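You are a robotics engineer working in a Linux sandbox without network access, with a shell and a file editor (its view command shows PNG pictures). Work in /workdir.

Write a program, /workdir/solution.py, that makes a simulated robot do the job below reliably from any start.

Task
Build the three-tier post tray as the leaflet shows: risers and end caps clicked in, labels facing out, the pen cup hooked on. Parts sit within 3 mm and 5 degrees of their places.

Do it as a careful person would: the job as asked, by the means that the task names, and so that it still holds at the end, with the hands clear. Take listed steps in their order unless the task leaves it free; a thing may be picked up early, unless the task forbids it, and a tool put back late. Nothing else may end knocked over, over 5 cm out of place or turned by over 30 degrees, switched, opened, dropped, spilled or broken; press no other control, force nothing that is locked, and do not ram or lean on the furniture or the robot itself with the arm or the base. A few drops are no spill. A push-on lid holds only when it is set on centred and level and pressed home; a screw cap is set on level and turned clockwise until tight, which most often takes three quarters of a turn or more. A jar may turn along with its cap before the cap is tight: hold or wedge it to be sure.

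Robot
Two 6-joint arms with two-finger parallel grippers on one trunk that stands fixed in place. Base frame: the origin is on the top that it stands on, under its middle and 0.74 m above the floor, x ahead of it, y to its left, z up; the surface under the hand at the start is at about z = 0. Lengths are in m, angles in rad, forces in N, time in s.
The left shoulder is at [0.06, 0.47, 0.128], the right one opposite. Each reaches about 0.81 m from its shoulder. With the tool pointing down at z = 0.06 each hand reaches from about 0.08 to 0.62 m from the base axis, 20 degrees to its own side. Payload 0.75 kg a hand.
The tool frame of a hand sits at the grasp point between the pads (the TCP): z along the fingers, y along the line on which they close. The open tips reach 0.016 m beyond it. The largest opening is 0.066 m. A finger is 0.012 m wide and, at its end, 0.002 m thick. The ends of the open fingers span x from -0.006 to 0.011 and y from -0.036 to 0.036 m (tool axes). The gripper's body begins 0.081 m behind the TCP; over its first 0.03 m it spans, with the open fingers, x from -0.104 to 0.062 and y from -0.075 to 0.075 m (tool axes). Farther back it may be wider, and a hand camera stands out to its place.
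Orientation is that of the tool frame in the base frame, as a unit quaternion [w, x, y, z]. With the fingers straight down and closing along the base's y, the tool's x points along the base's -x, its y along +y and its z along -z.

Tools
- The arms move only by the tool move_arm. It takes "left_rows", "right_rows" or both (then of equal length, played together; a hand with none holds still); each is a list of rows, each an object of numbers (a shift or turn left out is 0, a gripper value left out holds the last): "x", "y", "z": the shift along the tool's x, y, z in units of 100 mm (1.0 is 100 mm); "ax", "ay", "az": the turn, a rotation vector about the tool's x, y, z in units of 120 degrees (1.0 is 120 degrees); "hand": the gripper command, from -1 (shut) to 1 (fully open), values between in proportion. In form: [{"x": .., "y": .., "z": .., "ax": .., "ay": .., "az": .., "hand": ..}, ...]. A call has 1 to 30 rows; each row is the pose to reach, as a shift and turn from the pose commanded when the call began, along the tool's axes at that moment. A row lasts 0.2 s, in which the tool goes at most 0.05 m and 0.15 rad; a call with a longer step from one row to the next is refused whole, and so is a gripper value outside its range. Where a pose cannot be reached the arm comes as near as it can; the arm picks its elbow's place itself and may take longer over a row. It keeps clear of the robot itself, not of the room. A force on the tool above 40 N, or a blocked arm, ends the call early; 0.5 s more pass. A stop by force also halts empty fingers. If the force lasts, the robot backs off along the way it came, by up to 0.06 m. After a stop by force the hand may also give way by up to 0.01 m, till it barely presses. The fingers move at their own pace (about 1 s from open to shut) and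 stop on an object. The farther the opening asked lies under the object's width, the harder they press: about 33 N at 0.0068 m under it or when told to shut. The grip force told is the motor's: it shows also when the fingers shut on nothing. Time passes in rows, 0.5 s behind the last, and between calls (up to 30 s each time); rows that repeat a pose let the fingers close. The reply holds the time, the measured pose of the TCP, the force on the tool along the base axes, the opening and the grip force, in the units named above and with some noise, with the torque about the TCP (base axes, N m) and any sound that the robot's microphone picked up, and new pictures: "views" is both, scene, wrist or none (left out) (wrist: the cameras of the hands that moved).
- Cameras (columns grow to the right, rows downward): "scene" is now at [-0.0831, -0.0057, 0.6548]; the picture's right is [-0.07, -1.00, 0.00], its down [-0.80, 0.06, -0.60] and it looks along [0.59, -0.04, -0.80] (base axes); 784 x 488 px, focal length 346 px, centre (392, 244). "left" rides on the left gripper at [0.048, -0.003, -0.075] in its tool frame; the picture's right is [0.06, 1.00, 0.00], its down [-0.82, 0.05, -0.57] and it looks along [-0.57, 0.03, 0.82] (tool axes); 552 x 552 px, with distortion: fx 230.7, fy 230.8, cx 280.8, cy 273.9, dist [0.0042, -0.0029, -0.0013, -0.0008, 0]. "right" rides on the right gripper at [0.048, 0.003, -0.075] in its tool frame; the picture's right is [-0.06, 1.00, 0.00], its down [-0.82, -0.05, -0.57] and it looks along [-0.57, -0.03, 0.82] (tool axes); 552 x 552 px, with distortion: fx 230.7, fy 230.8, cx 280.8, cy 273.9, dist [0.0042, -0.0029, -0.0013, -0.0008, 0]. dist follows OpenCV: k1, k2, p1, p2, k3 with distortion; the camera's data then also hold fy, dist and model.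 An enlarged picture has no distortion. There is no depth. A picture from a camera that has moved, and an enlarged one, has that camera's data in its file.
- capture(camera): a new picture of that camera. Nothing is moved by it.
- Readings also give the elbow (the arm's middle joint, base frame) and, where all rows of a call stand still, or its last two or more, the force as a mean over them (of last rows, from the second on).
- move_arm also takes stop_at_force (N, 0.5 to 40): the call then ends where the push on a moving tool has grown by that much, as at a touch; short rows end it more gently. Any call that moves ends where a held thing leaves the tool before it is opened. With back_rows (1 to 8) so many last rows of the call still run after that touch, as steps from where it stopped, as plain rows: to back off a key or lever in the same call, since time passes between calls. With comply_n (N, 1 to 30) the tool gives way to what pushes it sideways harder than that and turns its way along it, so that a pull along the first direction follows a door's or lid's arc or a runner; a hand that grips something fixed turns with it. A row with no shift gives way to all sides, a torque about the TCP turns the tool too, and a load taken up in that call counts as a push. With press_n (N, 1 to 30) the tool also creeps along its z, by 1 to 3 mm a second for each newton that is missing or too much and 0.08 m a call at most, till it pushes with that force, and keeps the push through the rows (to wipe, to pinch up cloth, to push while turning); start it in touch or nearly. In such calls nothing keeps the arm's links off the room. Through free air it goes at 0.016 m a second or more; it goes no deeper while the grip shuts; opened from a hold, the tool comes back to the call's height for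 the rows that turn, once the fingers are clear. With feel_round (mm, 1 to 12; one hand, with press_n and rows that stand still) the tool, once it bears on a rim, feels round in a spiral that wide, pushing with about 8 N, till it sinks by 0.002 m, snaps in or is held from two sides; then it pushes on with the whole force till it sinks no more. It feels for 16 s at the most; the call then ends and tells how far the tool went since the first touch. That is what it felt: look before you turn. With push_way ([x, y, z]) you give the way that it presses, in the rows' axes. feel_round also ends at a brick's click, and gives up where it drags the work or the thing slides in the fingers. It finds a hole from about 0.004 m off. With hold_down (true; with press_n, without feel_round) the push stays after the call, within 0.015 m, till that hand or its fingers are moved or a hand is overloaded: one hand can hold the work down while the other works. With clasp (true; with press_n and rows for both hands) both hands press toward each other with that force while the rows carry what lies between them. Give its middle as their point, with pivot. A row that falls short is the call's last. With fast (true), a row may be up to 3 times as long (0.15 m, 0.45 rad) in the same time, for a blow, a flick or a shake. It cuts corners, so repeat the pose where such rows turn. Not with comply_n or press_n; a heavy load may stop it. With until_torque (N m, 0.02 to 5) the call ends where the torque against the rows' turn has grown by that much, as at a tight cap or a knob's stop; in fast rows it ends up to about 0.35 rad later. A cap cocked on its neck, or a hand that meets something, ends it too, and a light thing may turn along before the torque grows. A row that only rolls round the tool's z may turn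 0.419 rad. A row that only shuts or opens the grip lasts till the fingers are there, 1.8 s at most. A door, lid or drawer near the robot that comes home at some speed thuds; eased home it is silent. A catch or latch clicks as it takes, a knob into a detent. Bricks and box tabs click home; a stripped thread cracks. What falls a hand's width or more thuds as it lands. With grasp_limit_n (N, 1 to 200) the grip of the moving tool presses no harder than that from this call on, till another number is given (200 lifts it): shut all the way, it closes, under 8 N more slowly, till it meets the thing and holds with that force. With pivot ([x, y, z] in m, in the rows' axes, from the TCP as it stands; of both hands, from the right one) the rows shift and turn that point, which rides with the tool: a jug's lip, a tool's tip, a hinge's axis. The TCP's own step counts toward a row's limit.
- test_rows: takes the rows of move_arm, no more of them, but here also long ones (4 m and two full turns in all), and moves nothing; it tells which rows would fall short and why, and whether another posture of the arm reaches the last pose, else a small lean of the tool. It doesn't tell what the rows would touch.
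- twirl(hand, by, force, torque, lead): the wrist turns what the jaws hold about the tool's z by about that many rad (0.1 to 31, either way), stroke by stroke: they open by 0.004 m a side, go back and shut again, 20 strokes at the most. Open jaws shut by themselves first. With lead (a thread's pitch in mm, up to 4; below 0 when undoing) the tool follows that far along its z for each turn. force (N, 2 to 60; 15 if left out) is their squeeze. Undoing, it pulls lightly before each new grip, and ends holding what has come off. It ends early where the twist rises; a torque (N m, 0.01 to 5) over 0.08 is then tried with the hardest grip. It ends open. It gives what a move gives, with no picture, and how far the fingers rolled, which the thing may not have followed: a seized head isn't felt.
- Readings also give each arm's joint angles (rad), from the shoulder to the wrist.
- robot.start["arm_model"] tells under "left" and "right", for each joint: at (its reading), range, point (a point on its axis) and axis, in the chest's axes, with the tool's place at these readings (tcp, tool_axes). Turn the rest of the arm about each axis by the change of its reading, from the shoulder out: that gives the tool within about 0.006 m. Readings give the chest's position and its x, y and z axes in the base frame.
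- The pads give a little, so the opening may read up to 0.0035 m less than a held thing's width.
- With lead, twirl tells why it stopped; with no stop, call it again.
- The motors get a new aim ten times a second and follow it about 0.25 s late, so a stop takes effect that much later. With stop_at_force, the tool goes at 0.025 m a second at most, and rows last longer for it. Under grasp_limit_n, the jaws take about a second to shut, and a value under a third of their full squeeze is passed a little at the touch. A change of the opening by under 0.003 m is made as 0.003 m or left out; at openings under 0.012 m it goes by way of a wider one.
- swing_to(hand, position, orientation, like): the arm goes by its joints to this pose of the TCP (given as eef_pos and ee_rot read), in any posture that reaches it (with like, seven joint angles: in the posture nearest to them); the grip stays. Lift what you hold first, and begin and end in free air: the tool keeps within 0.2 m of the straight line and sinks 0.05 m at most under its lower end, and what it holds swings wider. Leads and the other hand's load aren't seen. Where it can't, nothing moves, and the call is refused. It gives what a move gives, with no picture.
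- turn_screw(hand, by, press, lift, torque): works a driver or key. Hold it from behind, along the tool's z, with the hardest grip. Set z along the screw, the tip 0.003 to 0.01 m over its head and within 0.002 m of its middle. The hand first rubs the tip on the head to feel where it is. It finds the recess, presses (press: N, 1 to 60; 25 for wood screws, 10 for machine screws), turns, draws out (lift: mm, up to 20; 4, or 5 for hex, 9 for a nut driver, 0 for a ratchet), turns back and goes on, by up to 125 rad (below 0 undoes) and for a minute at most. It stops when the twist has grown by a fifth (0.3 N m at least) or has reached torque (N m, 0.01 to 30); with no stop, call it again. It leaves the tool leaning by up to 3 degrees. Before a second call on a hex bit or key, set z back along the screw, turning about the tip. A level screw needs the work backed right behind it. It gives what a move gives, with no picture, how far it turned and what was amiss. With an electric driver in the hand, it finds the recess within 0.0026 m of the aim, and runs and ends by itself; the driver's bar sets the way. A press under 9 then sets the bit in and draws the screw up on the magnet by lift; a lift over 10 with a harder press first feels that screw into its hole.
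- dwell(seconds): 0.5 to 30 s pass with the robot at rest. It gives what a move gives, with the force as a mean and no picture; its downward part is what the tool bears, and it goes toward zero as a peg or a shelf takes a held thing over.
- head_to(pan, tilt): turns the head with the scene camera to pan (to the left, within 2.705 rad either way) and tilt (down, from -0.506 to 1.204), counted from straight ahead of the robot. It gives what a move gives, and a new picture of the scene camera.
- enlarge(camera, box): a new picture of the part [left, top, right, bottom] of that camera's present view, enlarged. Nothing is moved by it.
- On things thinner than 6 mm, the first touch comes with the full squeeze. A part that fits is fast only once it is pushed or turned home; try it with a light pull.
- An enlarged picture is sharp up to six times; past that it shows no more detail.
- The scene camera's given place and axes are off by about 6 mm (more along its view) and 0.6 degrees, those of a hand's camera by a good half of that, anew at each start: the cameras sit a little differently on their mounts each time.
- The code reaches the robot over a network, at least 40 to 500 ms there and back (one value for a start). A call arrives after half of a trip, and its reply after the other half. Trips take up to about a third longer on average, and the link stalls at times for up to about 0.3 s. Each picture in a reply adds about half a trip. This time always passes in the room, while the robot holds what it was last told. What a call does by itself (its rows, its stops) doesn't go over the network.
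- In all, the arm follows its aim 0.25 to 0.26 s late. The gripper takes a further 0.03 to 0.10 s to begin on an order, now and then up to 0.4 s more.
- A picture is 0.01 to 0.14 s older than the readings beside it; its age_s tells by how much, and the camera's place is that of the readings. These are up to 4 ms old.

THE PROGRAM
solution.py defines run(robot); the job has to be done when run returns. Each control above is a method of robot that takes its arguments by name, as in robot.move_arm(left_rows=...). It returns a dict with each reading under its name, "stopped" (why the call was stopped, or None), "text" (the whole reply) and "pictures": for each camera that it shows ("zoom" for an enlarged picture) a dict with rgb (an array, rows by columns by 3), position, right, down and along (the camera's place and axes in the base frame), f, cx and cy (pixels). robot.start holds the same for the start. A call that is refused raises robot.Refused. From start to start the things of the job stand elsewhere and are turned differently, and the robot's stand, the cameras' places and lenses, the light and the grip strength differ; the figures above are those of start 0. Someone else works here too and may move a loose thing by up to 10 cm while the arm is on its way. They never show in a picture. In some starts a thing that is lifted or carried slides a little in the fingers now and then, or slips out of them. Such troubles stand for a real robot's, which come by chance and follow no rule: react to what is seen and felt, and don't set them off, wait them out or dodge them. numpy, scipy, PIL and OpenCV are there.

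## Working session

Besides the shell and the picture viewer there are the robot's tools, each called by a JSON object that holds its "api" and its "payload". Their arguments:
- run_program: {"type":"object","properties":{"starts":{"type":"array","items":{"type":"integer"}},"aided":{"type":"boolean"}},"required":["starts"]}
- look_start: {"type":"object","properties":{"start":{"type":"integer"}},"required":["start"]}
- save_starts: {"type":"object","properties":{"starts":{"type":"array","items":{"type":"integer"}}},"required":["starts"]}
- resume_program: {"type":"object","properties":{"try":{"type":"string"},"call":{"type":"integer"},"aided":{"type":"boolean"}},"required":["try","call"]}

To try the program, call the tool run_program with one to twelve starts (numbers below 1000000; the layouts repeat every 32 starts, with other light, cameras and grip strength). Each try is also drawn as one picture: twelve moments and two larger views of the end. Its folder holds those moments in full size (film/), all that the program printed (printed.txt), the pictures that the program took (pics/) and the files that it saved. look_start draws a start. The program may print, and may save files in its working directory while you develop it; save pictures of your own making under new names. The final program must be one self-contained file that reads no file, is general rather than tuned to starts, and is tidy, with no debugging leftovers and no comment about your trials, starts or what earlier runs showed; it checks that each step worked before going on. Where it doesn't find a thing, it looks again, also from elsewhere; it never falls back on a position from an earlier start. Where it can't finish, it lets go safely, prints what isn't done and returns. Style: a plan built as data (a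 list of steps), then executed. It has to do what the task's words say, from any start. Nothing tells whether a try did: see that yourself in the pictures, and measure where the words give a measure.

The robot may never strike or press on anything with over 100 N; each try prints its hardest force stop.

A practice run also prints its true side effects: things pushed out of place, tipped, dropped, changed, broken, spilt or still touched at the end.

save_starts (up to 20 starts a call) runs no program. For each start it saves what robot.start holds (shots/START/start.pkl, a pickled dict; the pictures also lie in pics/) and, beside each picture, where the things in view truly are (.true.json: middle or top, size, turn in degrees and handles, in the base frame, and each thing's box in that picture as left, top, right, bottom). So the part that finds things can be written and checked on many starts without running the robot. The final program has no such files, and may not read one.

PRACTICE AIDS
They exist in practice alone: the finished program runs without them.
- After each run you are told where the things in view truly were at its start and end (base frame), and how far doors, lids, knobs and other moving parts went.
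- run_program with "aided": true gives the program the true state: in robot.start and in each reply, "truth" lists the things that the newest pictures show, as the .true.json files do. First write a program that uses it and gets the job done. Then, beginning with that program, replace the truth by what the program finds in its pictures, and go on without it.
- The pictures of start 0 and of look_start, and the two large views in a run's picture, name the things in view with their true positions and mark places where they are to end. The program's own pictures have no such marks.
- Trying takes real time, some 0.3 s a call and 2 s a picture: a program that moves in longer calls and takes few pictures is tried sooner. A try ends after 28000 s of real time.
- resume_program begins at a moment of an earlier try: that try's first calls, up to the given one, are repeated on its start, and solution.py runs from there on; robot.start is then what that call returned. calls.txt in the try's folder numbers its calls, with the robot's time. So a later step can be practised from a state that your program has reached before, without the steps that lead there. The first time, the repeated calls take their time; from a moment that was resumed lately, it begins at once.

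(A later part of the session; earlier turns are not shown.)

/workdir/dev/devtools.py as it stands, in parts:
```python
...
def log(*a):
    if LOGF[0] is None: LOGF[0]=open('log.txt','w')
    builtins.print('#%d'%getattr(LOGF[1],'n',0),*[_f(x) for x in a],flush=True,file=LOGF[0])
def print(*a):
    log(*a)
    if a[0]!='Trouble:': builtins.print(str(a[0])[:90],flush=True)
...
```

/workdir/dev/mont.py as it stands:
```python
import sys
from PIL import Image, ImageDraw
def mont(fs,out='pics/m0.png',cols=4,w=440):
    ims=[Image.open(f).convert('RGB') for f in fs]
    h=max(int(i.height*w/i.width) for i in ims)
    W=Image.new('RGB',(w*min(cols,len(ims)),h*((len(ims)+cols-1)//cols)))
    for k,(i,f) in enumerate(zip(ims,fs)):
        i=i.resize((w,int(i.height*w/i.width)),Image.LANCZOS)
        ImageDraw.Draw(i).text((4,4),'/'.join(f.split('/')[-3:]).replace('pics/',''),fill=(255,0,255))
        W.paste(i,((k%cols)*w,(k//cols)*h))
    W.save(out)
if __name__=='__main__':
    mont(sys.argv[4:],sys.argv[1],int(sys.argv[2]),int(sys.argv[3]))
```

View /tmp/m.jpg

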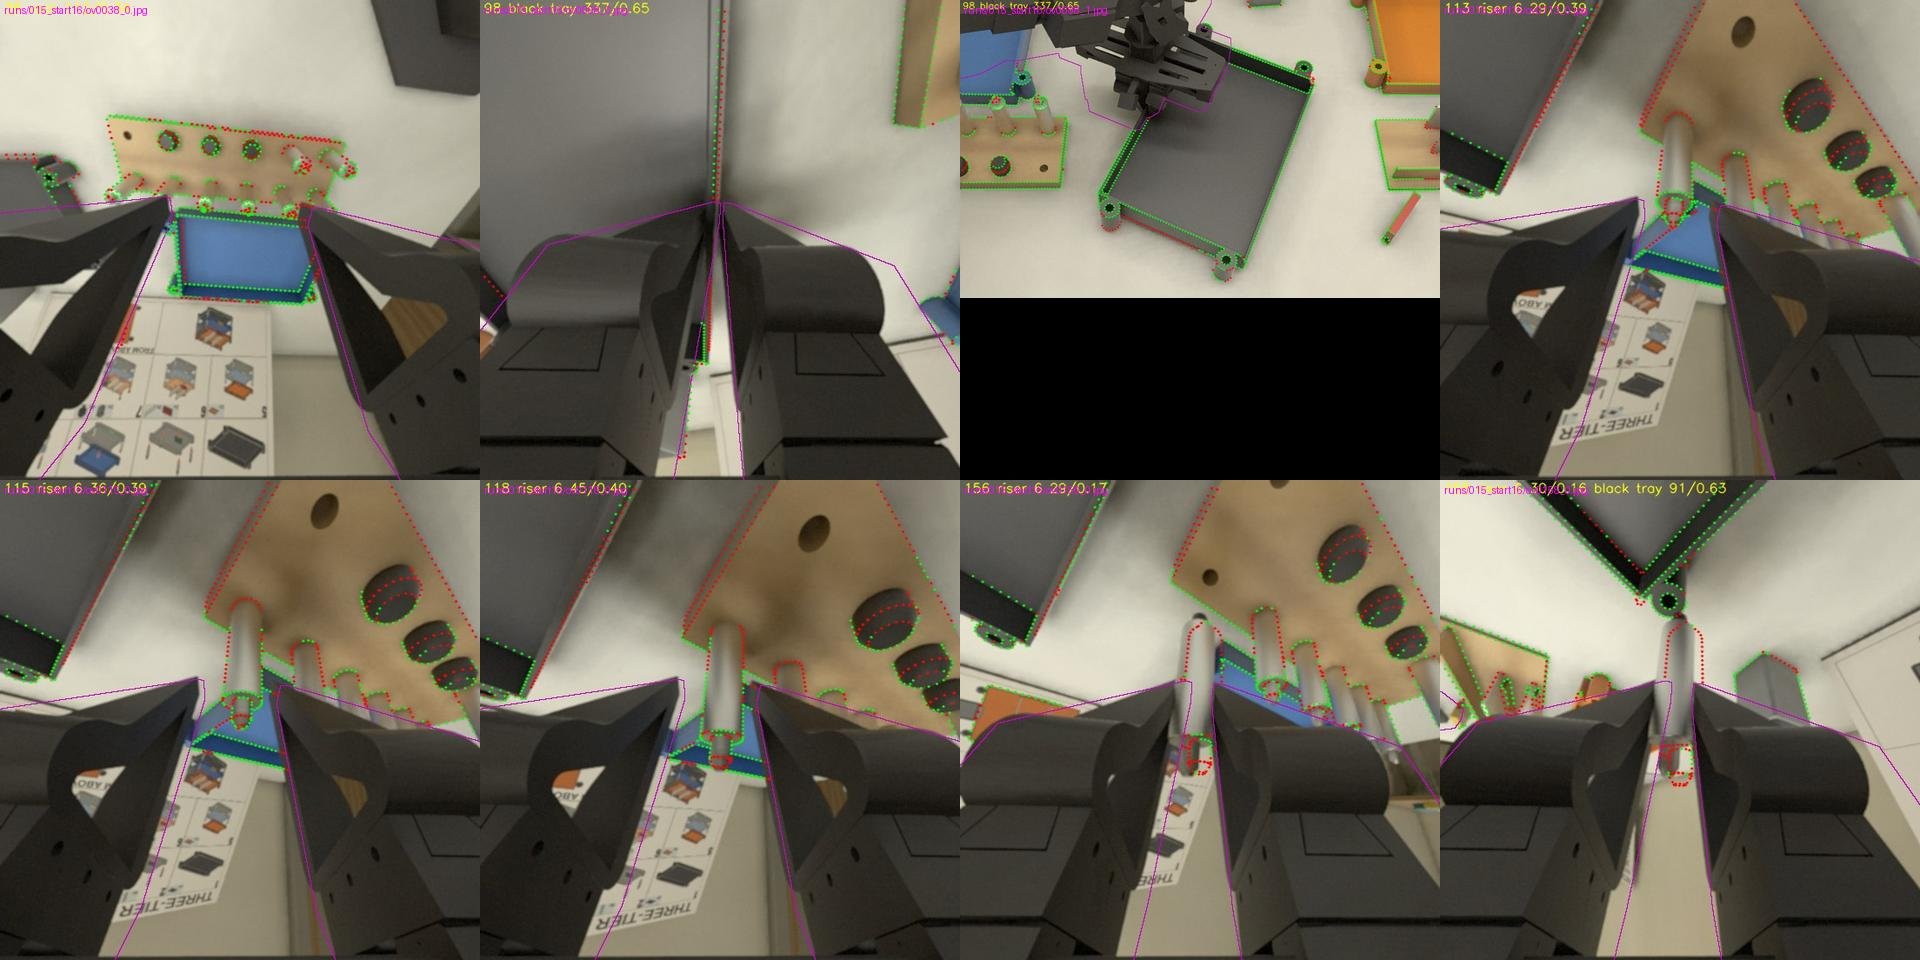

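```bash
cd /workdir && python3 dev/mont.py /tmp/m.jpg 4 480 $(ls runs/015_start16/ov0{045,051,054,061,085,087,091,098,101,107,113}_0.jpg runs/015_start16/ov0101_1.jpg 2>/dev/null); python3 - <<'E'
import pickle,numpy as np
L=pickle.load(open('runs/015_start16/log.pkl','rb'))
for i,(n,kw,d) in enumerate(L,1):
    if 83<=i<=120 and n in('move_arm','swing_to'): print(i,n,len(kw.get('left_rows',[])),kw.get('left_rows',[{}])[-1].get('hand'),d['left_opening'],d['left_grip_force'],d['left_force'],d['left_moment'],d['left_eef_pos'])
E
```

```text
84 move_arm 18 -0.3030303030303031 0.0229 0.0 [-4.2, 7.8, 0.1] [0.1, 0.01, -0.09] [0.294, 0.0295, 0.0555]
86 move_arm 3 None 0.0229 0.1 [0.4, -2.1, 2.2] [0.07, 0.08, -0.02] [0.3014, 0.0304, 0.0366]
88 move_arm 3 None 0.0226 0.1 [0.6, -0.5, 10.9] [0.15, 0.2, -0.09] [0.3013, 0.0301, 0.0241]
89 move_arm 2 None 0.0226 0.0 [-2.0, 4.0, 13.0] [0.06, 0.34, -0.13] [0.3013, 0.0301, 0.0241]
90 move_arm 2 None 0.0223 0.1 [-3.1, 5.2, 15.9] [0.15, 0.37, -0.13] [0.3013, 0.0299, 0.0241]
92 move_arm 2 None 0.0222 0.0 [-2.9, 4.4, 21.0] [0.14, 0.51, -0.19] [0.3012, 0.0299, 0.0241]
93 move_arm 2 None 0.0217 0.0 [-9.4, 15.6, 21.4] [0.04, 0.4, -0.23] [0.3011, 0.0296, 0.0241]
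94 move_arm 2 None 0.0219 0.1 [-2.0, 5.2, 29.4] [0.18, 0.6, -0.22] [0.3017, 0.0284, 0.0242]
95 move_arm 3 -1.0 0.0035 32.8 [-3.1, 6.5, 27.9] [0.68, 0.36, -0.2] [0.3051, 0.0309, 0.0244]
96 move_arm 4 None 0.0036 32.9 [-0.5, 1.3, -8.4] [0.14, -0.33, -0.05] [0.3041, 0.0351, 0.0347]
99 move_arm 3 None 0.0039 32.6 [4.8, -9.2, -8.4] [0.4, -0.07, -0.08] [0.2867, 0.0864, 0.031]
102 move_arm 2 None 0.0039 32.6 [4.0, -9.0, -8.5] [0.47, -0.02, 0.1] [0.2881, 0.0877, 0.029]
103 move_arm 2 None 0.0042 33.2 [4.2, -6.4, -8.3] [0.44, 0.07, -0.06] [0.2896, 0.0879, 0.0339]
104 move_arm 4 None 0.0036 32.8 [-0.4, 0.2, 10.8] [0.52, 0.02, -0.24] [0.2896, 0.0891, 0.0248]
105 move_arm 3 -0.3030303030303031 0.0226 0.1 [-0.7, 0.1, 1.6] [-0.04, 0.02, -0.06] [0.2903, 0.0869, 0.0236]
106 move_arm 5 None 0.0226 0.1 [1.0, -0.1, -3.6] [-0.07, -0.03, 0.01] [0.2901, 0.0913, 0.0603]
108 move_arm 16 1.0 0.066 0.0 [3.6, -2.1, 2.6] [-0.08, -0.09, 0.07] [0.2303, 0.4753, 0.3312]
112 move_arm 15 0.09090909090909105 0.036 0.2 [0.5, -1.1, 2.7] [0.05, 0.08, -0.03] [0.2869, 0.1527, 0.0803]
114 move_arm 2 None 0.036 0.1 [0.3, -0.5, 2.3] [0.01, 0.09, -0.05] [0.2908, 0.1511, 0.069]
116 move_arm 3 None 0.036 0.0 [0.8, -1.4, 2.7] [0.09, 0.07, -0.01] [0.2916, 0.1496, 0.0511]
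117 move_arm 2 None 0.036 0.0 [3.0, -5.8, -1.4] [0.07, 0.03, 0.0] [0.291, 0.1506, 0.0531]
119 move_arm 3 -1.0 0.0116 32.7 [1.3, -2.3, -0.8] [0.01, 0.1, -0.04] [0.2908, 0.1528, 0.0532]
120 move_arm 3 -0.34545454545454546 0.0215 0.1 [1.5, -4.3, -2.2] [0.08, 0.07, 0.07] [0.2905, 0.1515, 0.0526]
```

View /tmp/m.jpg

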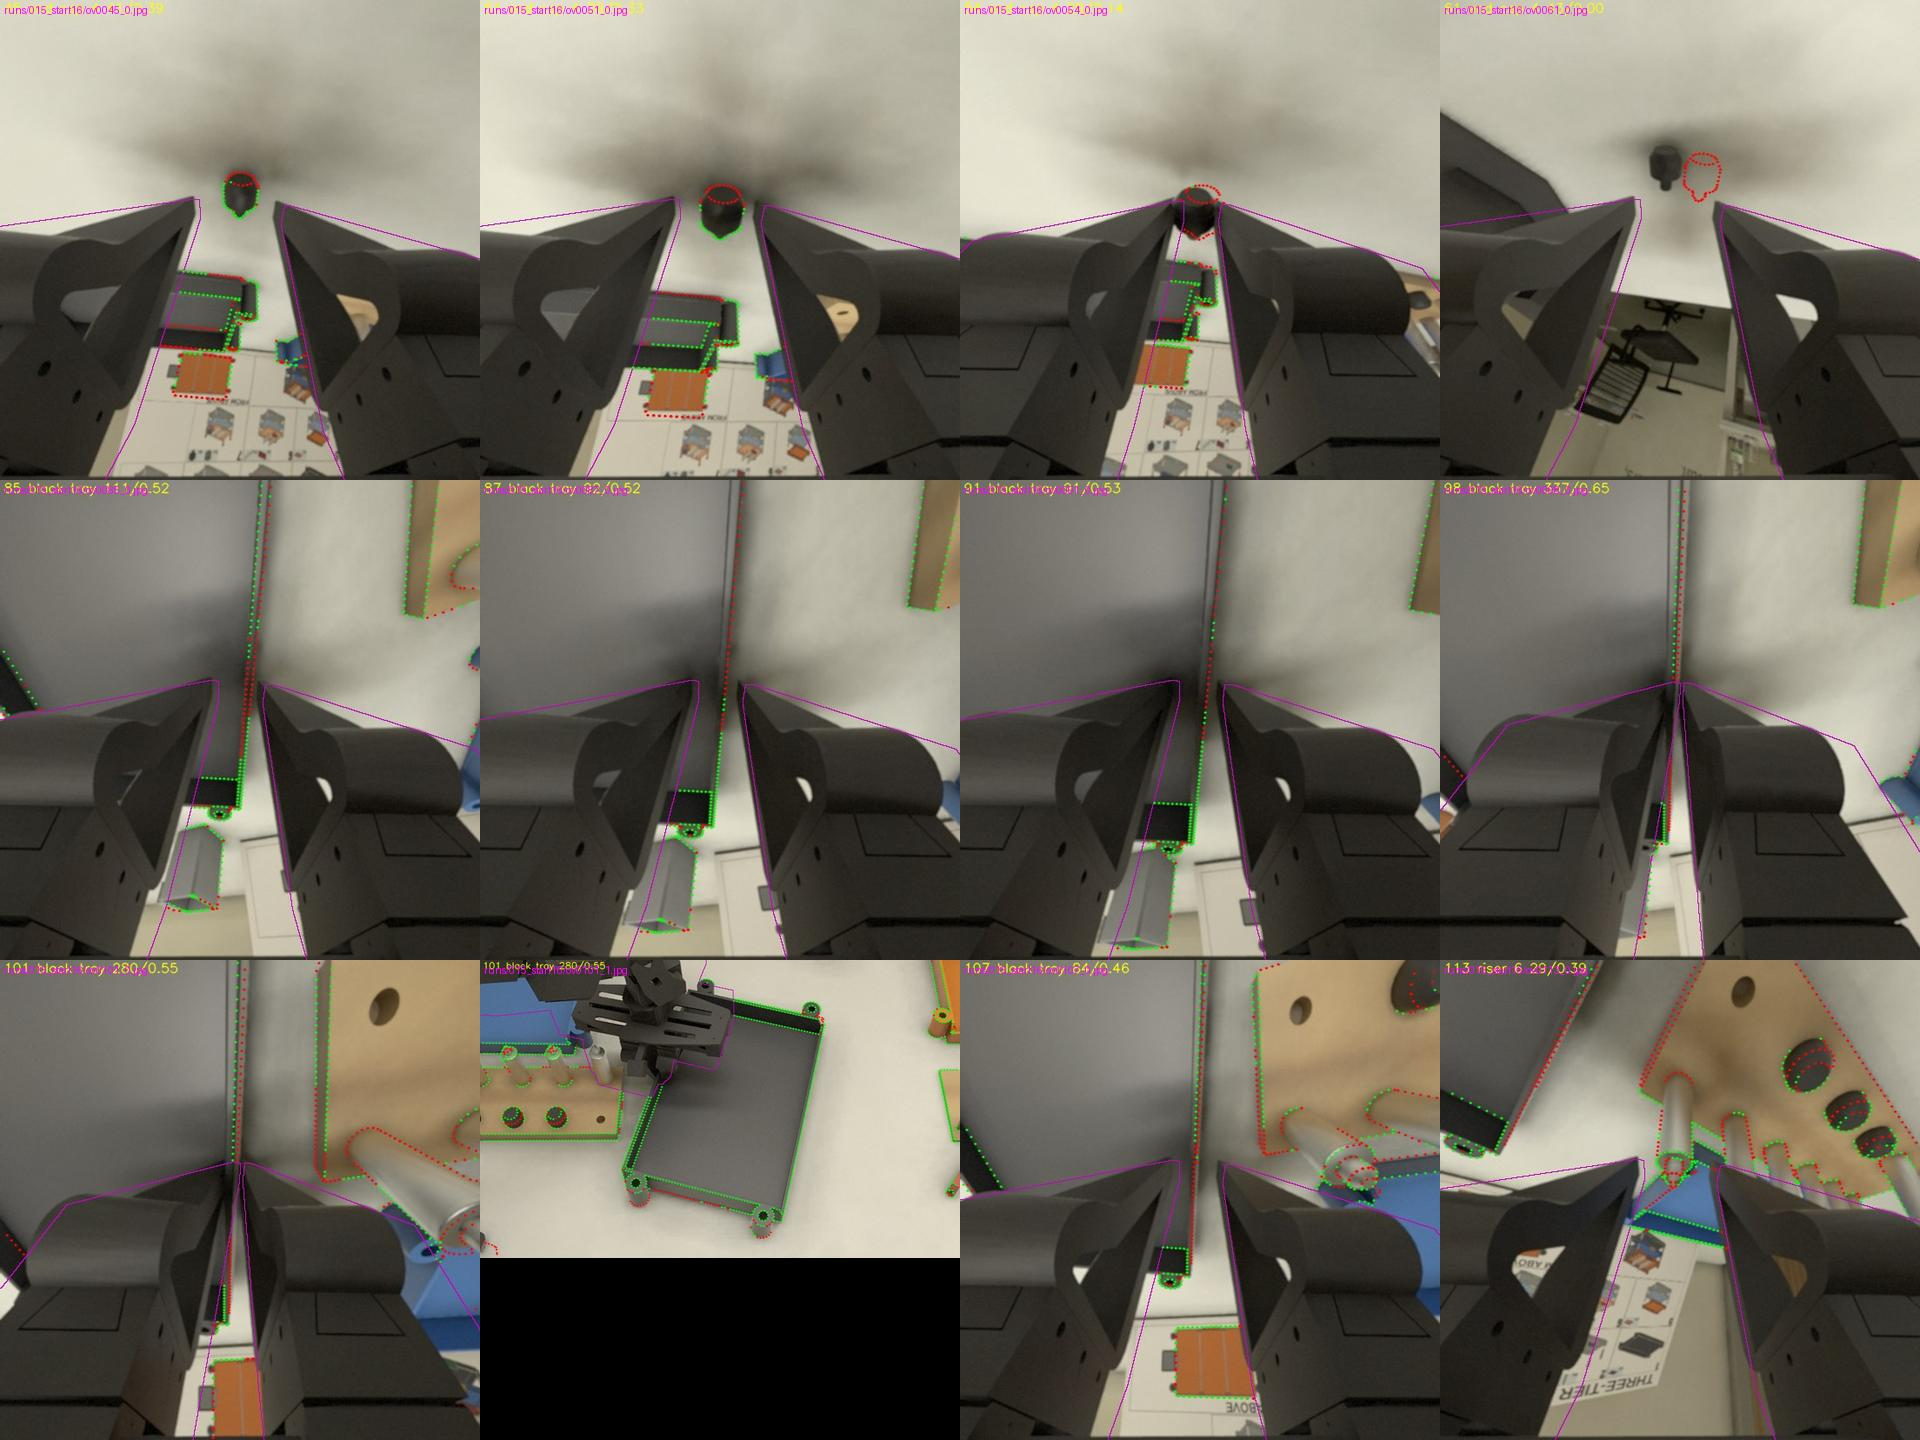

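```bash
cd /workdir && grep -H "fingers [0-9]" runs/01[45]_*/log.txt runs/01[45]_*/printed.txt 2>/dev/null | cut -c1-120; ls runs/015_start16/pics | grep -n "03[4-7]"
```

```text
runs/015_start0/log.txt:#31 fingers 0.6 [1.6 0.2 1.0 -0.1 0.1 0.3]
runs/015_start0/log.txt:#32 fingers 0.9429 [2.2 -1.9 8.7 -0.1 0.0 0.0]
runs/015_start1/log.txt:#31 fingers 0.9714 [3.2 0.5 2.2 -0.4 0.3 0.1]
runs/015_start1/log.txt:#32 fingers 0.9 [-1.2 3.7 10.8 -0.5 -0.3 0.1]
runs/015_start12/log.txt:#34 fingers 0.7857 [-0.2 2.9 -2.7 -0.2 0.2 0.2]
runs/015_start12/log.txt:#35 fingers 0.9714 [-0.3 2.4 -2.5 -0.1 -0.1 0.2]
runs/015_start14/log.txt:#31 fingers 0.5143 [-3.8 -3.4 -2.9 0.1 -0.2 0.1]
runs/015_start14/log.txt:#32 fingers 0.9571 [-1.0 2.3 2.1 -0.0 0.0 -0.1]
runs/015_start15/log.txt:#31 fingers 0.8571 [2.8 -3.5 -4.4 0.2 0.1 -0.4]
runs/015_start15/log.txt:#32 fingers 0.9143 [0.5 2.3 3.4 -0.2 -0.3 -0.3]
runs/015_start16/log.txt:#35 fingers 0.4571 [2.1 -3.8 8.3 -0.3 0.2 -0.9]
runs/015_start16/log.txt:#36 fingers 0.9143 [-4.9 -0.2 1.8 0.3 -0.1 0.2]
runs/015_start18/log.txt:#34 fingers 0.5429 [1.9 -0.8 -0.6 0.0 0.1 0.2]
runs/015_start18/log.txt:#35 fingers 0.9714 [-3.4 -1.3 -0.9 -0.0 -0.3 0.5]
runs/015_start2/log.txt:#31 fingers 0.7571 [0.8 5.0 4.5 -0.4 0.3 0.3]
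runs/015_start2/log.txt:#32 fingers 0.9571 [-0.8 -0.1 2.3 -0.0 0.0 -0.1]
runs/015_start3/log.txt:#31 fingers 0.5429 [3.4 -2.7 -3.4 -0.0 0.4 -0.0]
runs/015_start3/log.txt:#32 fingers 0.9571 [-2.3 -0.6 0.0 -0.3 -0.3 0.0]
runs/015_start4/log.txt:#31 fingers 0.8714 [0.6 -0.2 -2.9 0.0 0.1 -0.3]
runs/015_start4/log.txt:#32 fingers 0.9571 [0.7 2.0 -3.0 -0.0 -0.3 -0.1]
runs/015_start6/log.txt:#31 fingers 0.8286 [0.0 0.7 2.5 0.0 -0.1 -0.1]
runs/015_start6/log.txt:#32 fingers 0.9571 [2.6 0.7 -0.6 -0.1 -0.3 -0.1]
runs/015_start9/log.txt:#31 fingers 0.8429 [2.0 -3.8 0.1 0.3 0.3 0.0]
runs/015_start9/log.txt:#32 fingers 0.9571 [-1.1 -0.7 5.5 -0.6 -0.1 0.1]
57:034_zoom.json
58:034_zoom.png
59:035_zoom.json
60:035_zoom.png
61:036_zoom.json
62:036_zoom.png
```

```bash
cd /workdir && python3 - <<'E'
import pickle,glob,os
for s in (16,14,3,0):
    L=pickle.load(open(f'runs/015_start{s}/log.pkl','rb'))
    print(s,[(i,kw['camera']) for i,(n,kw,d) in enumerate(L[:45],1) if n=='capture'])
    print(sorted(os.path.basename(f) for f in glob.glob(f'runs/015_start{s}/pics/0[0-4]*_[lr]*.png')))
E
head -50 runs/015_start16/calls.txt | cut -c1-100 | tail -22
```

```text
16 [(6, 'scene'), (35, 'left'), (36, 'right'), (38, 'left'), (41, 'right'), (43, 'scene'), (45, 'left')]
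['000_left.png', '000_right.png', '040_left.png', '041_right.png', '044_left.png', '048_right.png']
14 [(6, 'scene'), (31, 'left'), (32, 'right'), (34, 'left'), (37, 'right'), (39, 'scene'), (41, 'right'), (43, 'right'), (45, 'right')]
['000_left.png', '000_right.png', '034_left.png', '035_right.png', '038_left.png', '041_right.png', '047_right.png', '049_right.png']
3 [(6, 'scene'), (31, 'left'), (32, 'right'), (34, 'left'), (37, 'right'), (39, 'scene'), (41, 'right'), (43, 'right')]
['000_left.png', '000_right.png', '034_left.png', '035_right.png', '038_left.png', '041_right.png', '047_right.png', '049_right.png']
0 [(6, 'scene'), (31, 'left'), (32, 'right'), (34, 'left'), (37, 'right'), (39, 'scene'), (41, 'left'), (45, 'left')]
['000_left.png', '000_right.png', '034_left.png', '036_right.png', '038_left.png', '042_right.png', '047_left.png']
29 29.4 s enlarge
30 30.2 s enlarge
31 31.4 s enlarge
32 33.2 s enlarge
33 34.3 s enlarge
34 35.4 s enlarge
35 36.5 s capture
36 37.0 s capture
37 39.9 s move_arm
38 40.1 s capture
39 43.4 s move_arm
40 45.6 s move_arm
41 45.9 s capture
42 48.8 s move_arm
43 49.1 s capture
44 67.6 s move_arm
45 67.9 s capture
46 69.5 s move_arm
47 70.7 s move_arm
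48 71.1 s capture
49 72.7 s move_arm
50 73.9 s move_arm
```

```bash
cd /workdir && python3 dev/mont.py /tmp/m.jpg 4 400 runs/015_start16/pics/{000_left,040_left,044_left,041_right}.png runs/015_start14/pics/{000_left,034_left,038_left,035_right}.png
```

```text
(no output)
```

View /tmp/m.jpg

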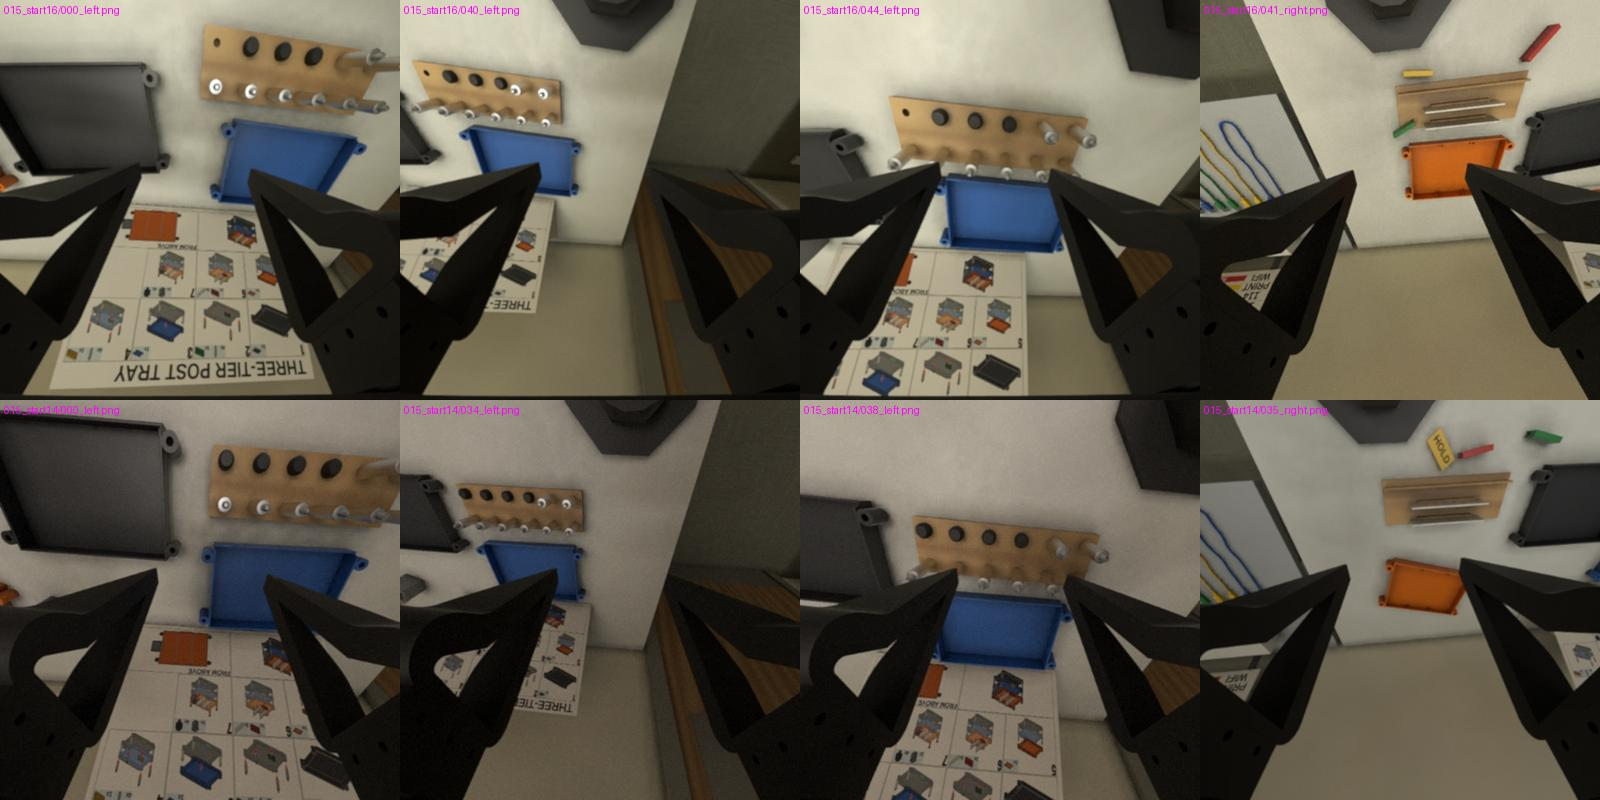

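```bash
cd /workdir && for s in 18 3; do echo "--- $s"; grep -n "Trouble\|==\|found\|searched\|dropped" runs/015_start$s/log.txt | cut -c1-140 | awk 'NR>11' | grep -v "== fit riser" | head -36; done
```

```text
--- 18
98:#42 == lay black tray left [-0.8 -78.5 25.0 0.0 174.3 0.0] 1.481 [255.0 20.0 3.0 0.0 0.0 -25.0]
214:#188 == fit green label right [0.4 -0.0 25.0 -179.8 0.0 9.0] 0.028 1.1308
239:#217 == fit blue tray left [-111.5 -0.0 27.0 -127.3 127.3 0.0] 0.023 1.2484
372:#390 == fit yellow label right [1.2 -0.0 24.8 -178.0 0.0 26.9] 0.028 1.0944
397:#419 == fit orange tray right [-2.4 -78.5 24.6 0.0 162.8 0.0] 0.023 2.2672
422:#456 == fit red label right [0.0 -0.0 32.0 -180.0 0.0 0.0] 0.028 1.2947
447:#484 == fit divider 2 right [0.0 1.2 38.8 118.0 118.0 -17.8] 0.023 1.2658
472:#516 == fit divider 1 right [-0.0 -1.2 38.8 -118.0 118.0 17.8] 0.023 1.1167
497:#547 == fit pen cup left [-7.3 0.0 68.7 0.0 145.6 0.0] 0.066 3.7482
521:#580 == fit end cap 3 left [-11.3 0.0 19.4 0.0 139.9 0.0] 0.04 2.2802
557:#618 == fit end cap 2 left [-8.4 0.0 21.4 0.0 151.4 0.0] 0.04 1.7807
583:#649 == fit end cap 1 left [-5.2 0.0 22.7 0.0 162.8 0.0] 0.04 1.4393
603:#668 Trouble: the orange tray is not where it was
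617:#678 Trouble: the orange tray is not where it was
641:#696 Trouble: the orange tray is not where it was
643:#697 Trouble: the left arm stopped: stopped in row 10 (left hand): the force on the tool passed its limit at 48 N (the readings are from
644:#699 Trouble: the end cap 1 has slipped out
645:#699 dropped end cap 1 0.0
665:#712 searched black tray False [260.5 39.2 2.7 0.1 0.3 -35.3]
699:#719 found end cap 1 [245.6 193.1 125.3 54.4 91.7 88.3]
830:#751 searched end cap 4 True [241.0 170.9 11.1 92.2 5.2 5.4]
831:#753 == fit end cap 1 left [7.7 0.0 20.0 -0.0 -151.4 -0.0] 0.04 3.2854
833:#755 Trouble: the end cap 1 is not where it was
864:#763 found end cap 4 [236.7 187.4 152.2 -89.4 -155.3 -1.3]
865:#763 == fit end cap 1 left [7.7 0.0 20.0 -0.0 -151.4 -0.0] 0.04 3.2918
867:#765 Trouble: the end cap 1 is not where it was
868:#769 == fit end cap 1 left [7.7 0.0 20.0 -0.0 -151.4 -0.0] 0.04 3.2927
870:#771 Trouble: the end cap 1 is not where it was
871:#775 == fit end cap 1 left [7.7 0.0 20.0 -0.0 -151.4 -0.0] 0.04 3.2919
873:#777 Trouble: the end cap 1 is not where it was
874:#781 == fit end cap 1 left [7.7 0.0 20.0 -0.0 -151.4 -0.0] 0.04 3.2953
876:#783 Trouble: the end cap 1 is not where it was
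878:#785 == fit end cap 1 left [7.7 0.0 20.0 -0.0 -151.4 -0.0] 0.04 3.361
880:#787 Trouble: the end cap 1 is not where it was
881:#791 == fit end cap 1 left [7.7 0.0 20.0 -0.0 -151.4 -0.0] 0.04 3.3609
883:#793 Trouble: the end cap 1 is not where it was
--- 3
207:#185 == lay green label right [-0.0 -3.3 24.5 -118.0 -118.0 -17.8] 4.5983 [114.7 -270.0 0.0 0.0 0.0 150.0]
217:#203 == fit green label right [-0.0 0.0 25.0 0.0 180.0 0.0] 0.028 1.1106
242:#230 == fit blue tray left [-111.5 0.4 27.0 124.3 -124.3 6.2] 0.023 1.4182
402:#406 == fit yellow label right [-0.8 0.0 24.9 0.0 168.5 0.0] 0.028 0.9988
427:#433 == fit orange tray right [-0.0 -78.5 25.0 0.0 180.0 0.0] 0.023 1.2527
453:#470 == fit red label right [3.8 -0.0 28.0 -174.4 0.0 44.5] 0.028 1.9151
460:#484 Trouble: the fingers missed the red label
461:#488 == fit red label right [3.8 -0.0 28.0 -174.4 0.0 44.5] 0.028 1.8791
466:#502 Trouble: the fingers missed the red label
467:#506 == fit red label right [3.8 -0.0 28.0 -174.4 0.0 44.5] 0.028 1.8964
472:#520 Trouble: the fingers missed the red label
473:#524 == fit red label right [3.8 -0.0 28.0 -174.4 0.0 44.5] 0.028 1.8929
478:#538 Trouble: the fingers missed the red label
479:#542 == fit red label right [3.8 -0.0 28.0 -174.4 0.0 44.5] 0.028 1.895
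484:#556 Trouble: the fingers missed the red label
485:#560 == fit red label right [3.8 -0.0 28.0 -174.4 0.0 44.5] 0.028 1.891
490:#574 Trouble: the fingers missed the red label
491:#578 == fit red label right [3.8 -0.0 28.0 -174.4 0.0 44.5] 0.028 1.8985
496:#592 Trouble: the fingers missed the red label
497:#596 == fit red label right [3.8 -0.0 28.0 -174.4 0.0 44.5] 0.028 1.8941
502:#610 Trouble: the fingers missed the red label
503:#614 == fit red label right [3.8 -0.0 28.0 -174.4 0.0 44.5] 0.028 1.8935
508:#628 Trouble: the fingers missed the red label
509:#632 == fit red label right [3.8 -0.0 28.0 -174.4 0.0 44.5] 0.028 1.8995
514:#646 Trouble: the fingers missed the red label
516:#648 == fit divider 2 right [0.0 1.2 38.8 118.0 118.0 -17.8] 0.023 1.2354
521:#662 Trouble: the fingers missed the divider 2
522:#666 == fit divider 2 right [-0.0 -1.2 38.8 -118.0 118.0 17.8] 0.023 1.247
527:#680 Trouble: the fingers missed the divider 2
528:#684 == fit divider 2 right [0.0 1.2 38.8 118.0 118.0 -17.8] 0.023 1.2434
533:#698 Trouble: the fingers missed the divider 2
534:#702 == fit divider 2 right [-0.0 -1.2 38.8 -118.0 118.0 17.8] 0.023 1.24
539:#716 Trouble: the fingers missed the divider 2
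540:#720 == fit divider 2 right [-0.0 -1.2 38.8 -118.0 118.0 17.8] 0.023 1.2392
545:#734 Trouble: the fingers missed the divider 2
546:#738 == fit divider 2 right [0.0 1.2 38.8 118.0 118.0 -17.8] 0.023 1.2364
```

```bash
cd /workdir && sed -n 521,644p runs/015_start18/log.txt | grep -v "held 5" | cut -c1-140 | head -90;  python3 dev/mont.py /tmp/m.jpg 4 480 $(ls runs/015_start18/ov0{583,590,592,596,615,651,657,659,663,668,678,696}_0.jpg 2>/dev/null)
```

```text
#580 == fit end cap 3 left [-11.3 0.0 19.4 0.0 139.9 0.0] 0.04 2.2802
#582   look 28.05 0.6829 [23.4 -0.6 27.7 0.4 0.6 -0.1]
#584   look 29.35 0.7126 [11.5 0.1 14.9 0.3 0.4 -0.5]
#588   look 34.95 0.724 [1.3 -0.1 0.9 0.1 -0.0 -0.0]
#589   grip 0.0185 24.9
#591   held 0.3 37.6 0.6729 [] [0.9 0.1 1.1 0.0 2.1 -0.0]
#593   held 0.3 37.6 0.4949 [[123.06, 0.51]] [0.6 0.0 1.1 -0.0 3.0 0.0]
#593   seat [1.3 0.0 25.4]
#595   held 0.3 37.6 0.5032 [[127.82, 0.5]] [0.4 0.0 1.2 0.0 3.6 -0.0]
#595   seat [0.4 -0.4 19.3]
#597   lined [0.3 -0.1 14.3]
#598   down [1.0 -1.0 10.6] [-2.3 2.8 2.4]
#599   down [2.1 -0.8 10.5] [3.9 -6.0 7.1]
#600   down [1.9 -0.6 10.5] [-0.1 -0.3 4.9]
#601   held 0.3 34.3165 0.431 [[130.14, 0.48]] [0.3 0.1 1.3 0.0 3.6 -0.0]
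#601   seat [2.0 -0.7 10.6]
#604   held 0.3 37.9 0.4668 [[127.64, 0.48]] [0.3 0.0 1.2 0.0 3.9 -0.0]
#604   seat [-0.1 0.5 16.5]
#606   lined [0.0 -0.2 14.1]
#607   down [-0.1 -0.5 2.9] [-3.4 4.9 -2.6]
#607   down [-0.1 -0.5 2.9] [-3.4 4.9 -2.6]
#607   down [-0.1 -0.5 2.9] [-3.4 4.9 -2.6]
#609   held 0.3 32.6 0.3016 [[109.53, 0.43]] [0.6 0.0 1.1 0.0 3.6 -0.0]
#609   seat [0.5 0.1 1.1]
#609   down [0.5 0.1 1.1] [5.1 -8.7 2.9]
#610    t=979 heard: snap
#610   pushed [-0.1 0.5 -2.5] [2.3 -7.4 23.6]
#614   after [[40.35, 0.62]] [0.1 0.1 0.0]
#617   seated 19.6 0.7881 [0.4 -0.2 -0.2]
#617 #### step end cap True
#618 == fit end cap 2 left [-8.4 0.0 21.4 0.0 151.4 0.0] 0.04 1.7807
#620   look 19.2 0.5425 [18.6 -1.5 30.0 -0.2 0.0 0.3]
#623   look 24.5 0.6336 [9.0 -1.0 17.8 -0.0 0.1 -0.2]
#625   look 31.8 0.6663 [-0.1 0.8 -0.1 -0.2 -0.0 -0.1]
#626   grip 0.0187 25.2
#628   held 0.3 31.9 0.6426 [] [-0.9 0.1 -0.1 -0.0 1.8 0.0]
#630   held 0.3 31.7993 0.6462 [[128.72, 0.42]] [-1.1 0.1 -0.1 -0.1 2.6 0.1]
#630   seat [1.9 0.7 21.7]
#634   held 0.3 31.808 0.6298 [[136.29, 0.4]] [-1.3 0.1 -0.0 -0.2 3.2 0.1]
#634   seat [0.8 0.5 19.6]
#637   lined [-0.3 -0.4 13.8]
#638   down [-0.1 1.1 4.1] [3.2 -5.5 3.1]
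#638   down [-0.1 1.1 4.1] [3.2 -5.5 3.1]
#638   down [-0.1 1.1 4.1] [3.2 -5.5 3.1]
#640   held 0.3 28.8106 0.5107 [[111.1, 0.31]] [-0.8 0.1 -0.4 -0.1 2.7 0.1]
#640   seat [-0.4 0.6 1.8]
#640   down [-0.4 0.6 1.8] [5.0 -6.9 3.7]
#641    t=1036 heard: snap
#641   pushed [-0.2 0.8 -0.3] [6.3 -11.0 25.8]
#645   after [[26.0, 0.6]] [0.2 0.4 -0.1]
#648   seated 19.15 0.8384 [0.0 0.5 -0.2]
#648 #### step end cap True
#649 == fit end cap 1 left [-5.2 0.0 22.7 0.0 162.8 0.0] 0.04 1.4393
#651   look 18.35 0.4144 [10.7 -0.9 32.1 -0.5 0.2 0.2]
#653   look 19.65 0.4653 [4.6 -1.3 18.0 0.0 0.1 0.1]
#655   look 20.1 0.5768 [-0.0 0.7 1.4 -0.1 0.0 -0.5]
#656   grip 0.0187 25.1
#658   held 0.3 26.05 0.6706 [] [-0.3 0.1 1.6 0.0 0.5 -0.0]
#660   held 0.3 25.9 0.473 [[82.09, 0.18]] [-0.4 0.1 1.6 -0.0 0.8 0.0]
#660   seat [3.8 1.6 28.3]
#664   held 0.3 25.9 0.4784 [[69.3, 0.16]] [-0.3 0.1 1.4 -0.0 1.0 0.0]
#664   seat [1.6 -0.4 22.0]
#665   lined [-0.0 -0.7 12.1]
#666   down [-1.9 0.4 6.0] [0.5 -3.1 2.5]
#666   down [-1.9 0.4 6.0] [0.5 -3.1 2.5]
#666   down [-1.9 0.4 6.0] [0.5 -3.1 2.5]
#668   held 0.3 26.05 0.3862 [[38.51, 0.09]] [0.1 0.1 1.0 -0.0 1.0 0.0]
#668   seat [-1.3 0.1 1.7]
#668 Trouble: the orange tray is not where it was
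#670   held 0.3 26.05 0.4454 [[68.86, 0.17]] [-0.0 0.0 0.9 -0.0 1.2 0.0]
#670   seat [-0.2 2.1 26.1]
#673   held 0.3 25.9227 0.436 [[62.77, 0.17]] [-0.2 0.0 1.0 -0.0 1.0 0.0]
#673   seat [0.1 -0.5 18.1]
#674   lined [-0.9 -0.1 13.2]
#675   down [-1.1 0.1 6.7] [1.1 -2.4 3.0]
#676   down [-1.2 0.4 3.1] [0.6 -0.7 2.3]
#676   down [-1.2 0.4 3.1] [0.6 -0.7 2.3]
#678   held 0.3 26.05 0.3845 [[39.85, 0.1]] [0.2 0.0 0.6 -0.0 1.1 0.0]
#678   seat [-1.3 -0.1 2.1]
#678 Trouble: the orange tray is not where it was
#680   held 0.3 26.05 0.4301 [[69.74, 0.17]] [-0.0 0.0 0.7 -0.0 1.5 0.0]
#680   seat [-0.6 -0.3 24.0]
#682   held 0.3 24.9168 0.4273 [[64.41, 0.16]] [-0.2 0.0 0.8 -0.0 1.4 0.0]
#682   seat [1.5 0.3 16.9]
#683   lined [1.1 1.1 12.2]
#684   down [1.9 -0.5 11.8] [0.4 -0.1 5.6]
#685   down [2.7 -1.6 11.8] [0.2 -0.7 11.1]
#686   down [2.7 -1.6 11.7] [1.2 -2.5 7.4]
#687   held 0.3 24.2741 0.4221 [[64.23, 0.15]] [-0.3 0.0 1.0 -0.0 1.3 0.0]
#687   seat [2.6 -1.9 11.7]
```

View /tmp/m.jpg

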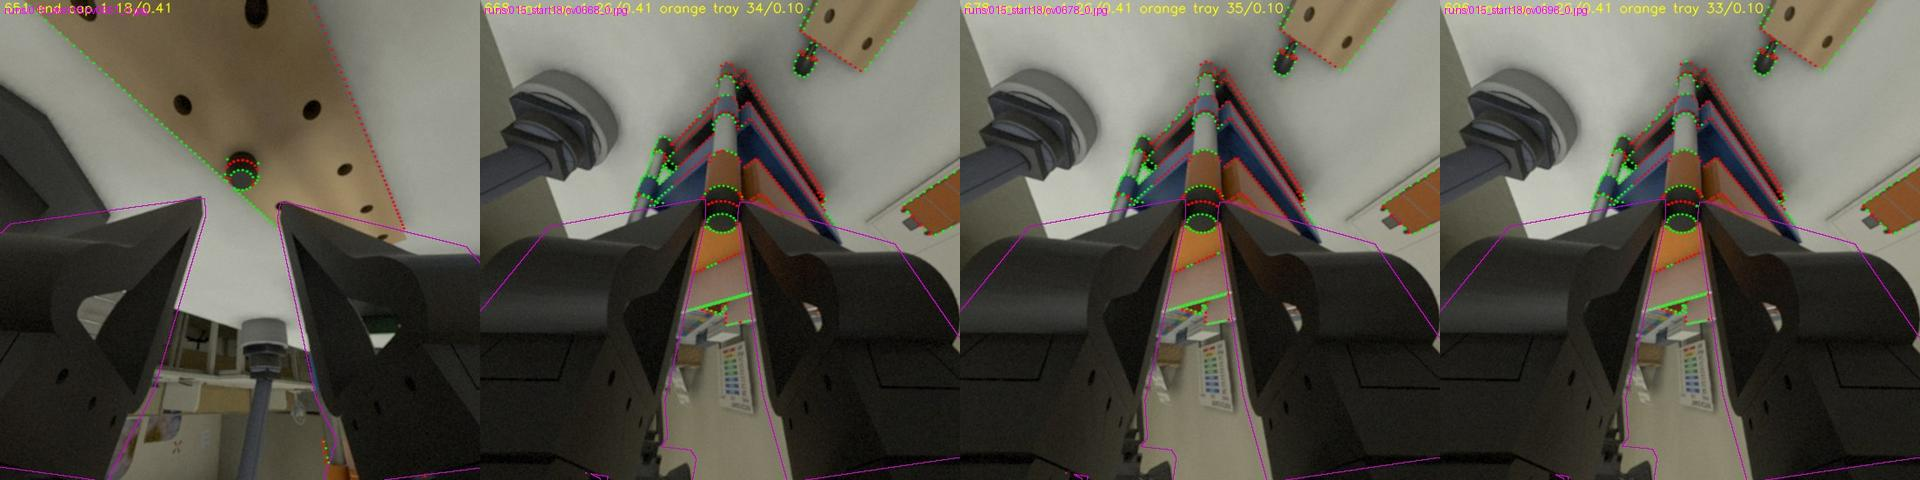

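```bash
cd /workdir && for s in 6 9 12; do echo "--- $s"; grep -n "Trouble\|==\|found\|searched\|dropped" runs/015_start$s/log.txt | cut -c1-130 | awk 'NR>10' | grep -v "== fit riser" | head -22; done; grep -c . runs/015_start9/log.txt
```

```text
--- 6
79:#39 == lay black tray left [-0.0 78.5 27.0 0.0 180.0 0.0] 0.9492 [265.0 45.0 3.0 0.0 0.0 -25.0]
205:#184 == fit green label right [0.4 -0.0 25.0 -179.8 0.0 9.0] 0.028 0.9887
240:#219 == fit blue tray left [-111.5 -0.0 27.0 -127.3 127.3 0.0] 0.023 1.2691
290:#271 Trouble: the blue tray does not go in
334:#318 Trouble: the blue tray does not go in
385:#373 == fit blue tray left [-0.0 78.5 27.0 0.0 180.0 0.0] 0.023 0.6867
524:#524 == fit yellow label right [-2.4 0.0 28.6 0.0 162.8 0.0] 0.028 1.5983
532:#538 Trouble: the fingers missed the yellow label
533:#542 == fit yellow label right [-2.4 0.0 28.6 0.0 162.8 0.0] 0.028 1.596
538:#556 Trouble: the fingers missed the yellow label
539:#560 == fit yellow label right [-1.6 0.0 24.7 0.0 157.1 0.0] 0.028 1.5817
544:#574 Trouble: the fingers missed the yellow label
545:#578 == fit yellow label right [-1.6 0.0 24.7 0.0 157.1 0.0] 0.028 1.5617
550:#592 Trouble: the fingers missed the yellow label
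551:#596 == fit yellow label right [-1.6 0.0 24.7 0.0 157.1 0.0] 0.028 1.5631
556:#610 Trouble: the fingers missed the yellow label
557:#614 == fit yellow label right [-1.6 0.0 24.7 0.0 157.1 0.0] 0.028 1.5577
562:#628 Trouble: the fingers missed the yellow label
563:#632 == fit yellow label right [-1.6 0.0 24.7 0.0 157.1 0.0] 0.028 1.5538
568:#646 Trouble: the fingers missed the yellow label
569:#650 == fit yellow label right [-1.6 0.0 24.7 0.0 157.1 0.0] 0.028 1.5508
574:#664 Trouble: the fingers missed the yellow label
--- 9
92:#39 == lay red label right [-0.8 0.0 29.0 0.0 174.3 0.0] 3.0265 [100.0 -150.0 0.0 0.0 0.0 75.0]
102:#59 == lay black tray left [-0.0 78.5 27.0 0.0 180.0 0.0] 0.9759 [265.0 40.0 3.0 0.0 0.0 -25.0]
219:#217 Trouble: the left arm stopped: stopped in row 2 (left hand): the held thing left the tool; the commanded pose is now the 
226:#236 == lay green label right [-1.2 0.0 24.8 178.0 -0.0 26.9] 4.1246 [378.7 -360.0 0.0 -0.0 -0.0 -165.0]
235:#250 Trouble: the fingers missed the green label
236:#254 == fit green label right [-2.9 0.0 35.2 179.1 -0.0 18.0] 0.028 3.2717
242:#268 Trouble: the fingers missed the green label
243:#272 == fit green label right [-2.9 0.0 35.2 179.1 -0.0 18.0] 0.028 3.3096
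248:#286 Trouble: the fingers missed the green label
249:#290 == fit green label right [-2.9 0.0 35.2 179.1 -0.0 18.0] 0.028 3.2183
254:#304 Trouble: the fingers missed the green label
255:#308 == fit green label right [-2.9 0.0 35.2 179.1 -0.0 18.0] 0.028 3.2542
260:#322 Trouble: the fingers missed the green label
261:#326 == fit green label right [-2.9 0.0 35.2 179.1 -0.0 18.0] 0.028 3.1805
266:#340 Trouble: the fingers missed the green label
267:#344 == fit green label right [-2.9 0.0 35.2 179.1 -0.0 18.0] 0.028 3.2116
272:#358 Trouble: the fingers missed the green label
273:#362 == fit green label right [-2.9 0.0 35.2 179.1 -0.0 18.0] 0.028 3.229
278:#376 Trouble: the fingers missed the green label
279:#380 == fit green label right [-2.9 0.0 35.2 179.1 -0.0 18.0] 0.028 3.2189
284:#394 Trouble: the fingers missed the green label
285:#398 == fit green label right [-2.9 0.0 35.2 179.1 -0.0 18.0] 0.028 3.1584
--- 12
98:#33 found red label [469.1 -52.1 -0.6 -0.1 0.1 -60.8]
104:#42 == lay black tray left [-0.0 78.5 27.0 0.0 180.0 0.0] 0.8544 [265.0 40.0 3.0 0.0 0.0 -25.0]
231:#195 == fit green label right [-0.4 0.0 25.0 0.0 174.3 0.0] 0.028 1.1018
256:#231 == fit blue tray left [-111.5 -0.0 27.0 -127.3 127.3 0.0] 0.023 1.2583
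368:#360 Trouble: the riser 1 does not go in
397:#392 Trouble: the fingers missed the riser 8
403:#410 Trouble: the fingers missed the riser 8
409:#428 Trouble: the fingers missed the riser 8
415:#446 Trouble: the fingers missed the riser 8
421:#464 Trouble: the fingers missed the riser 8
427:#482 Trouble: the fingers missed the riser 8
433:#500 Trouble: the fingers missed the riser 8
439:#518 Trouble: the fingers missed the riser 8
445:#536 Trouble: the fingers missed the riser 8
451:#554 Trouble: the fingers missed the riser 8
543
```

```bash
cd /workdir && python3 - <<'E'
import pickle,glob,collections
for s in (0,1,2,3,4,6,9,12,14,15,16,18):
    L=pickle.load(open(f'runs/015_start{s}/log.pkl','rb'))
    c=collections.Counter(n for n,_,_ in L)
    ev=[(i,[k for k in d if 'reach' in k][0][:5],[l for l in d['text'].split('\n') if 'reach' in l][0][-70:]) for i,(n,kw,d) in enumerate(L,1) if any('reach' in k for k in d)]
    print(s,dict(c),'t=%.0f'%L[-1][2].get('t',0),len(ev),ev[:2])
E
```

```text
0 {'head_to': 1, 'swing_to': 3, 'move_arm': 63, 'capture': 37, 'enlarge': 27} t=215 0 []
1 {'head_to': 1, 'swing_to': 3, 'move_arm': 326, 'capture': 152, 'enlarge': 59} t=0 0 []
2 {'head_to': 1, 'swing_to': 2, 'move_arm': 403, 'capture': 218, 'enlarge': 68} t=965 0 []
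3 {'head_to': 1, 'swing_to': 3, 'move_arm': 886, 'capture': 349, 'enlarge': 75} t=2364 13 [(471, 'right', "8: the arm would meet the robot's body; short by 0.007 m and 0.07 rad)"), (477, 'right', "4: the arm would meet the robot's body; short by 0.008 m and 0.07 rad)")]
4 {'head_to': 1, 'swing_to': 2, 'move_arm': 542, 'capture': 249, 'enlarge': 78} t=1259 0 []
6 {'head_to': 1, 'swing_to': 2, 'move_arm': 573, 'capture': 233, 'enlarge': 71} t=1142 3 [(525, 'right', "3: the arm would meet the robot's body; short by 0.007 m and 0.07 rad)"), (531, 'right', ": the arm would meet the robot's body; short by 0.009 m and 0.017 rad)")]
9 {'head_to': 1, 'swing_to': 3, 'move_arm': 578, 'capture': 206, 'enlarge': 44} t=1496 14 [(237, 'right', ": the arm would meet the robot's body; short by 0.022 m and 0.035 rad)"), (240, 'right', ": the arm would meet the robot's body; short by 0.004 m and 0.017 rad)")]
12 {'head_to': 1, 'swing_to': 2, 'move_arm': 361, 'capture': 148, 'enlarge': 44} t=897 4 [(379, 'left ', ": the arm would meet the robot's body; short by 0.012 m and 0.087 rad)"), (381, 'left ', "2: the arm would meet the robot's body; short by 0.01 m and 0.017 rad)")]
14 {'head_to': 1, 'swing_to': 3, 'move_arm': 503, 'capture': 267, 'enlarge': 71} t=1226 4 [(393, 'right', ": the arm would meet the robot's body; short by 0.007 m and 0.017 rad)"), (394, 'right', ": the arm would meet the robot's body; short by 0.004 m and 0.017 rad)")]
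15 {'head_to': 1, 'swing_to': 2, 'move_arm': 474, 'capture': 255, 'enlarge': 75} t=1510 0 []
16 {'head_to': 1, 'swing_to': 4, 'move_arm': 300, 'capture': 110, 'enlarge': 45} t=734 0 []
18 {'head_to': 1, 'swing_to': 3, 'move_arm': 485, 'capture': 248, 'enlarge': 106} t=1496 0 []
```

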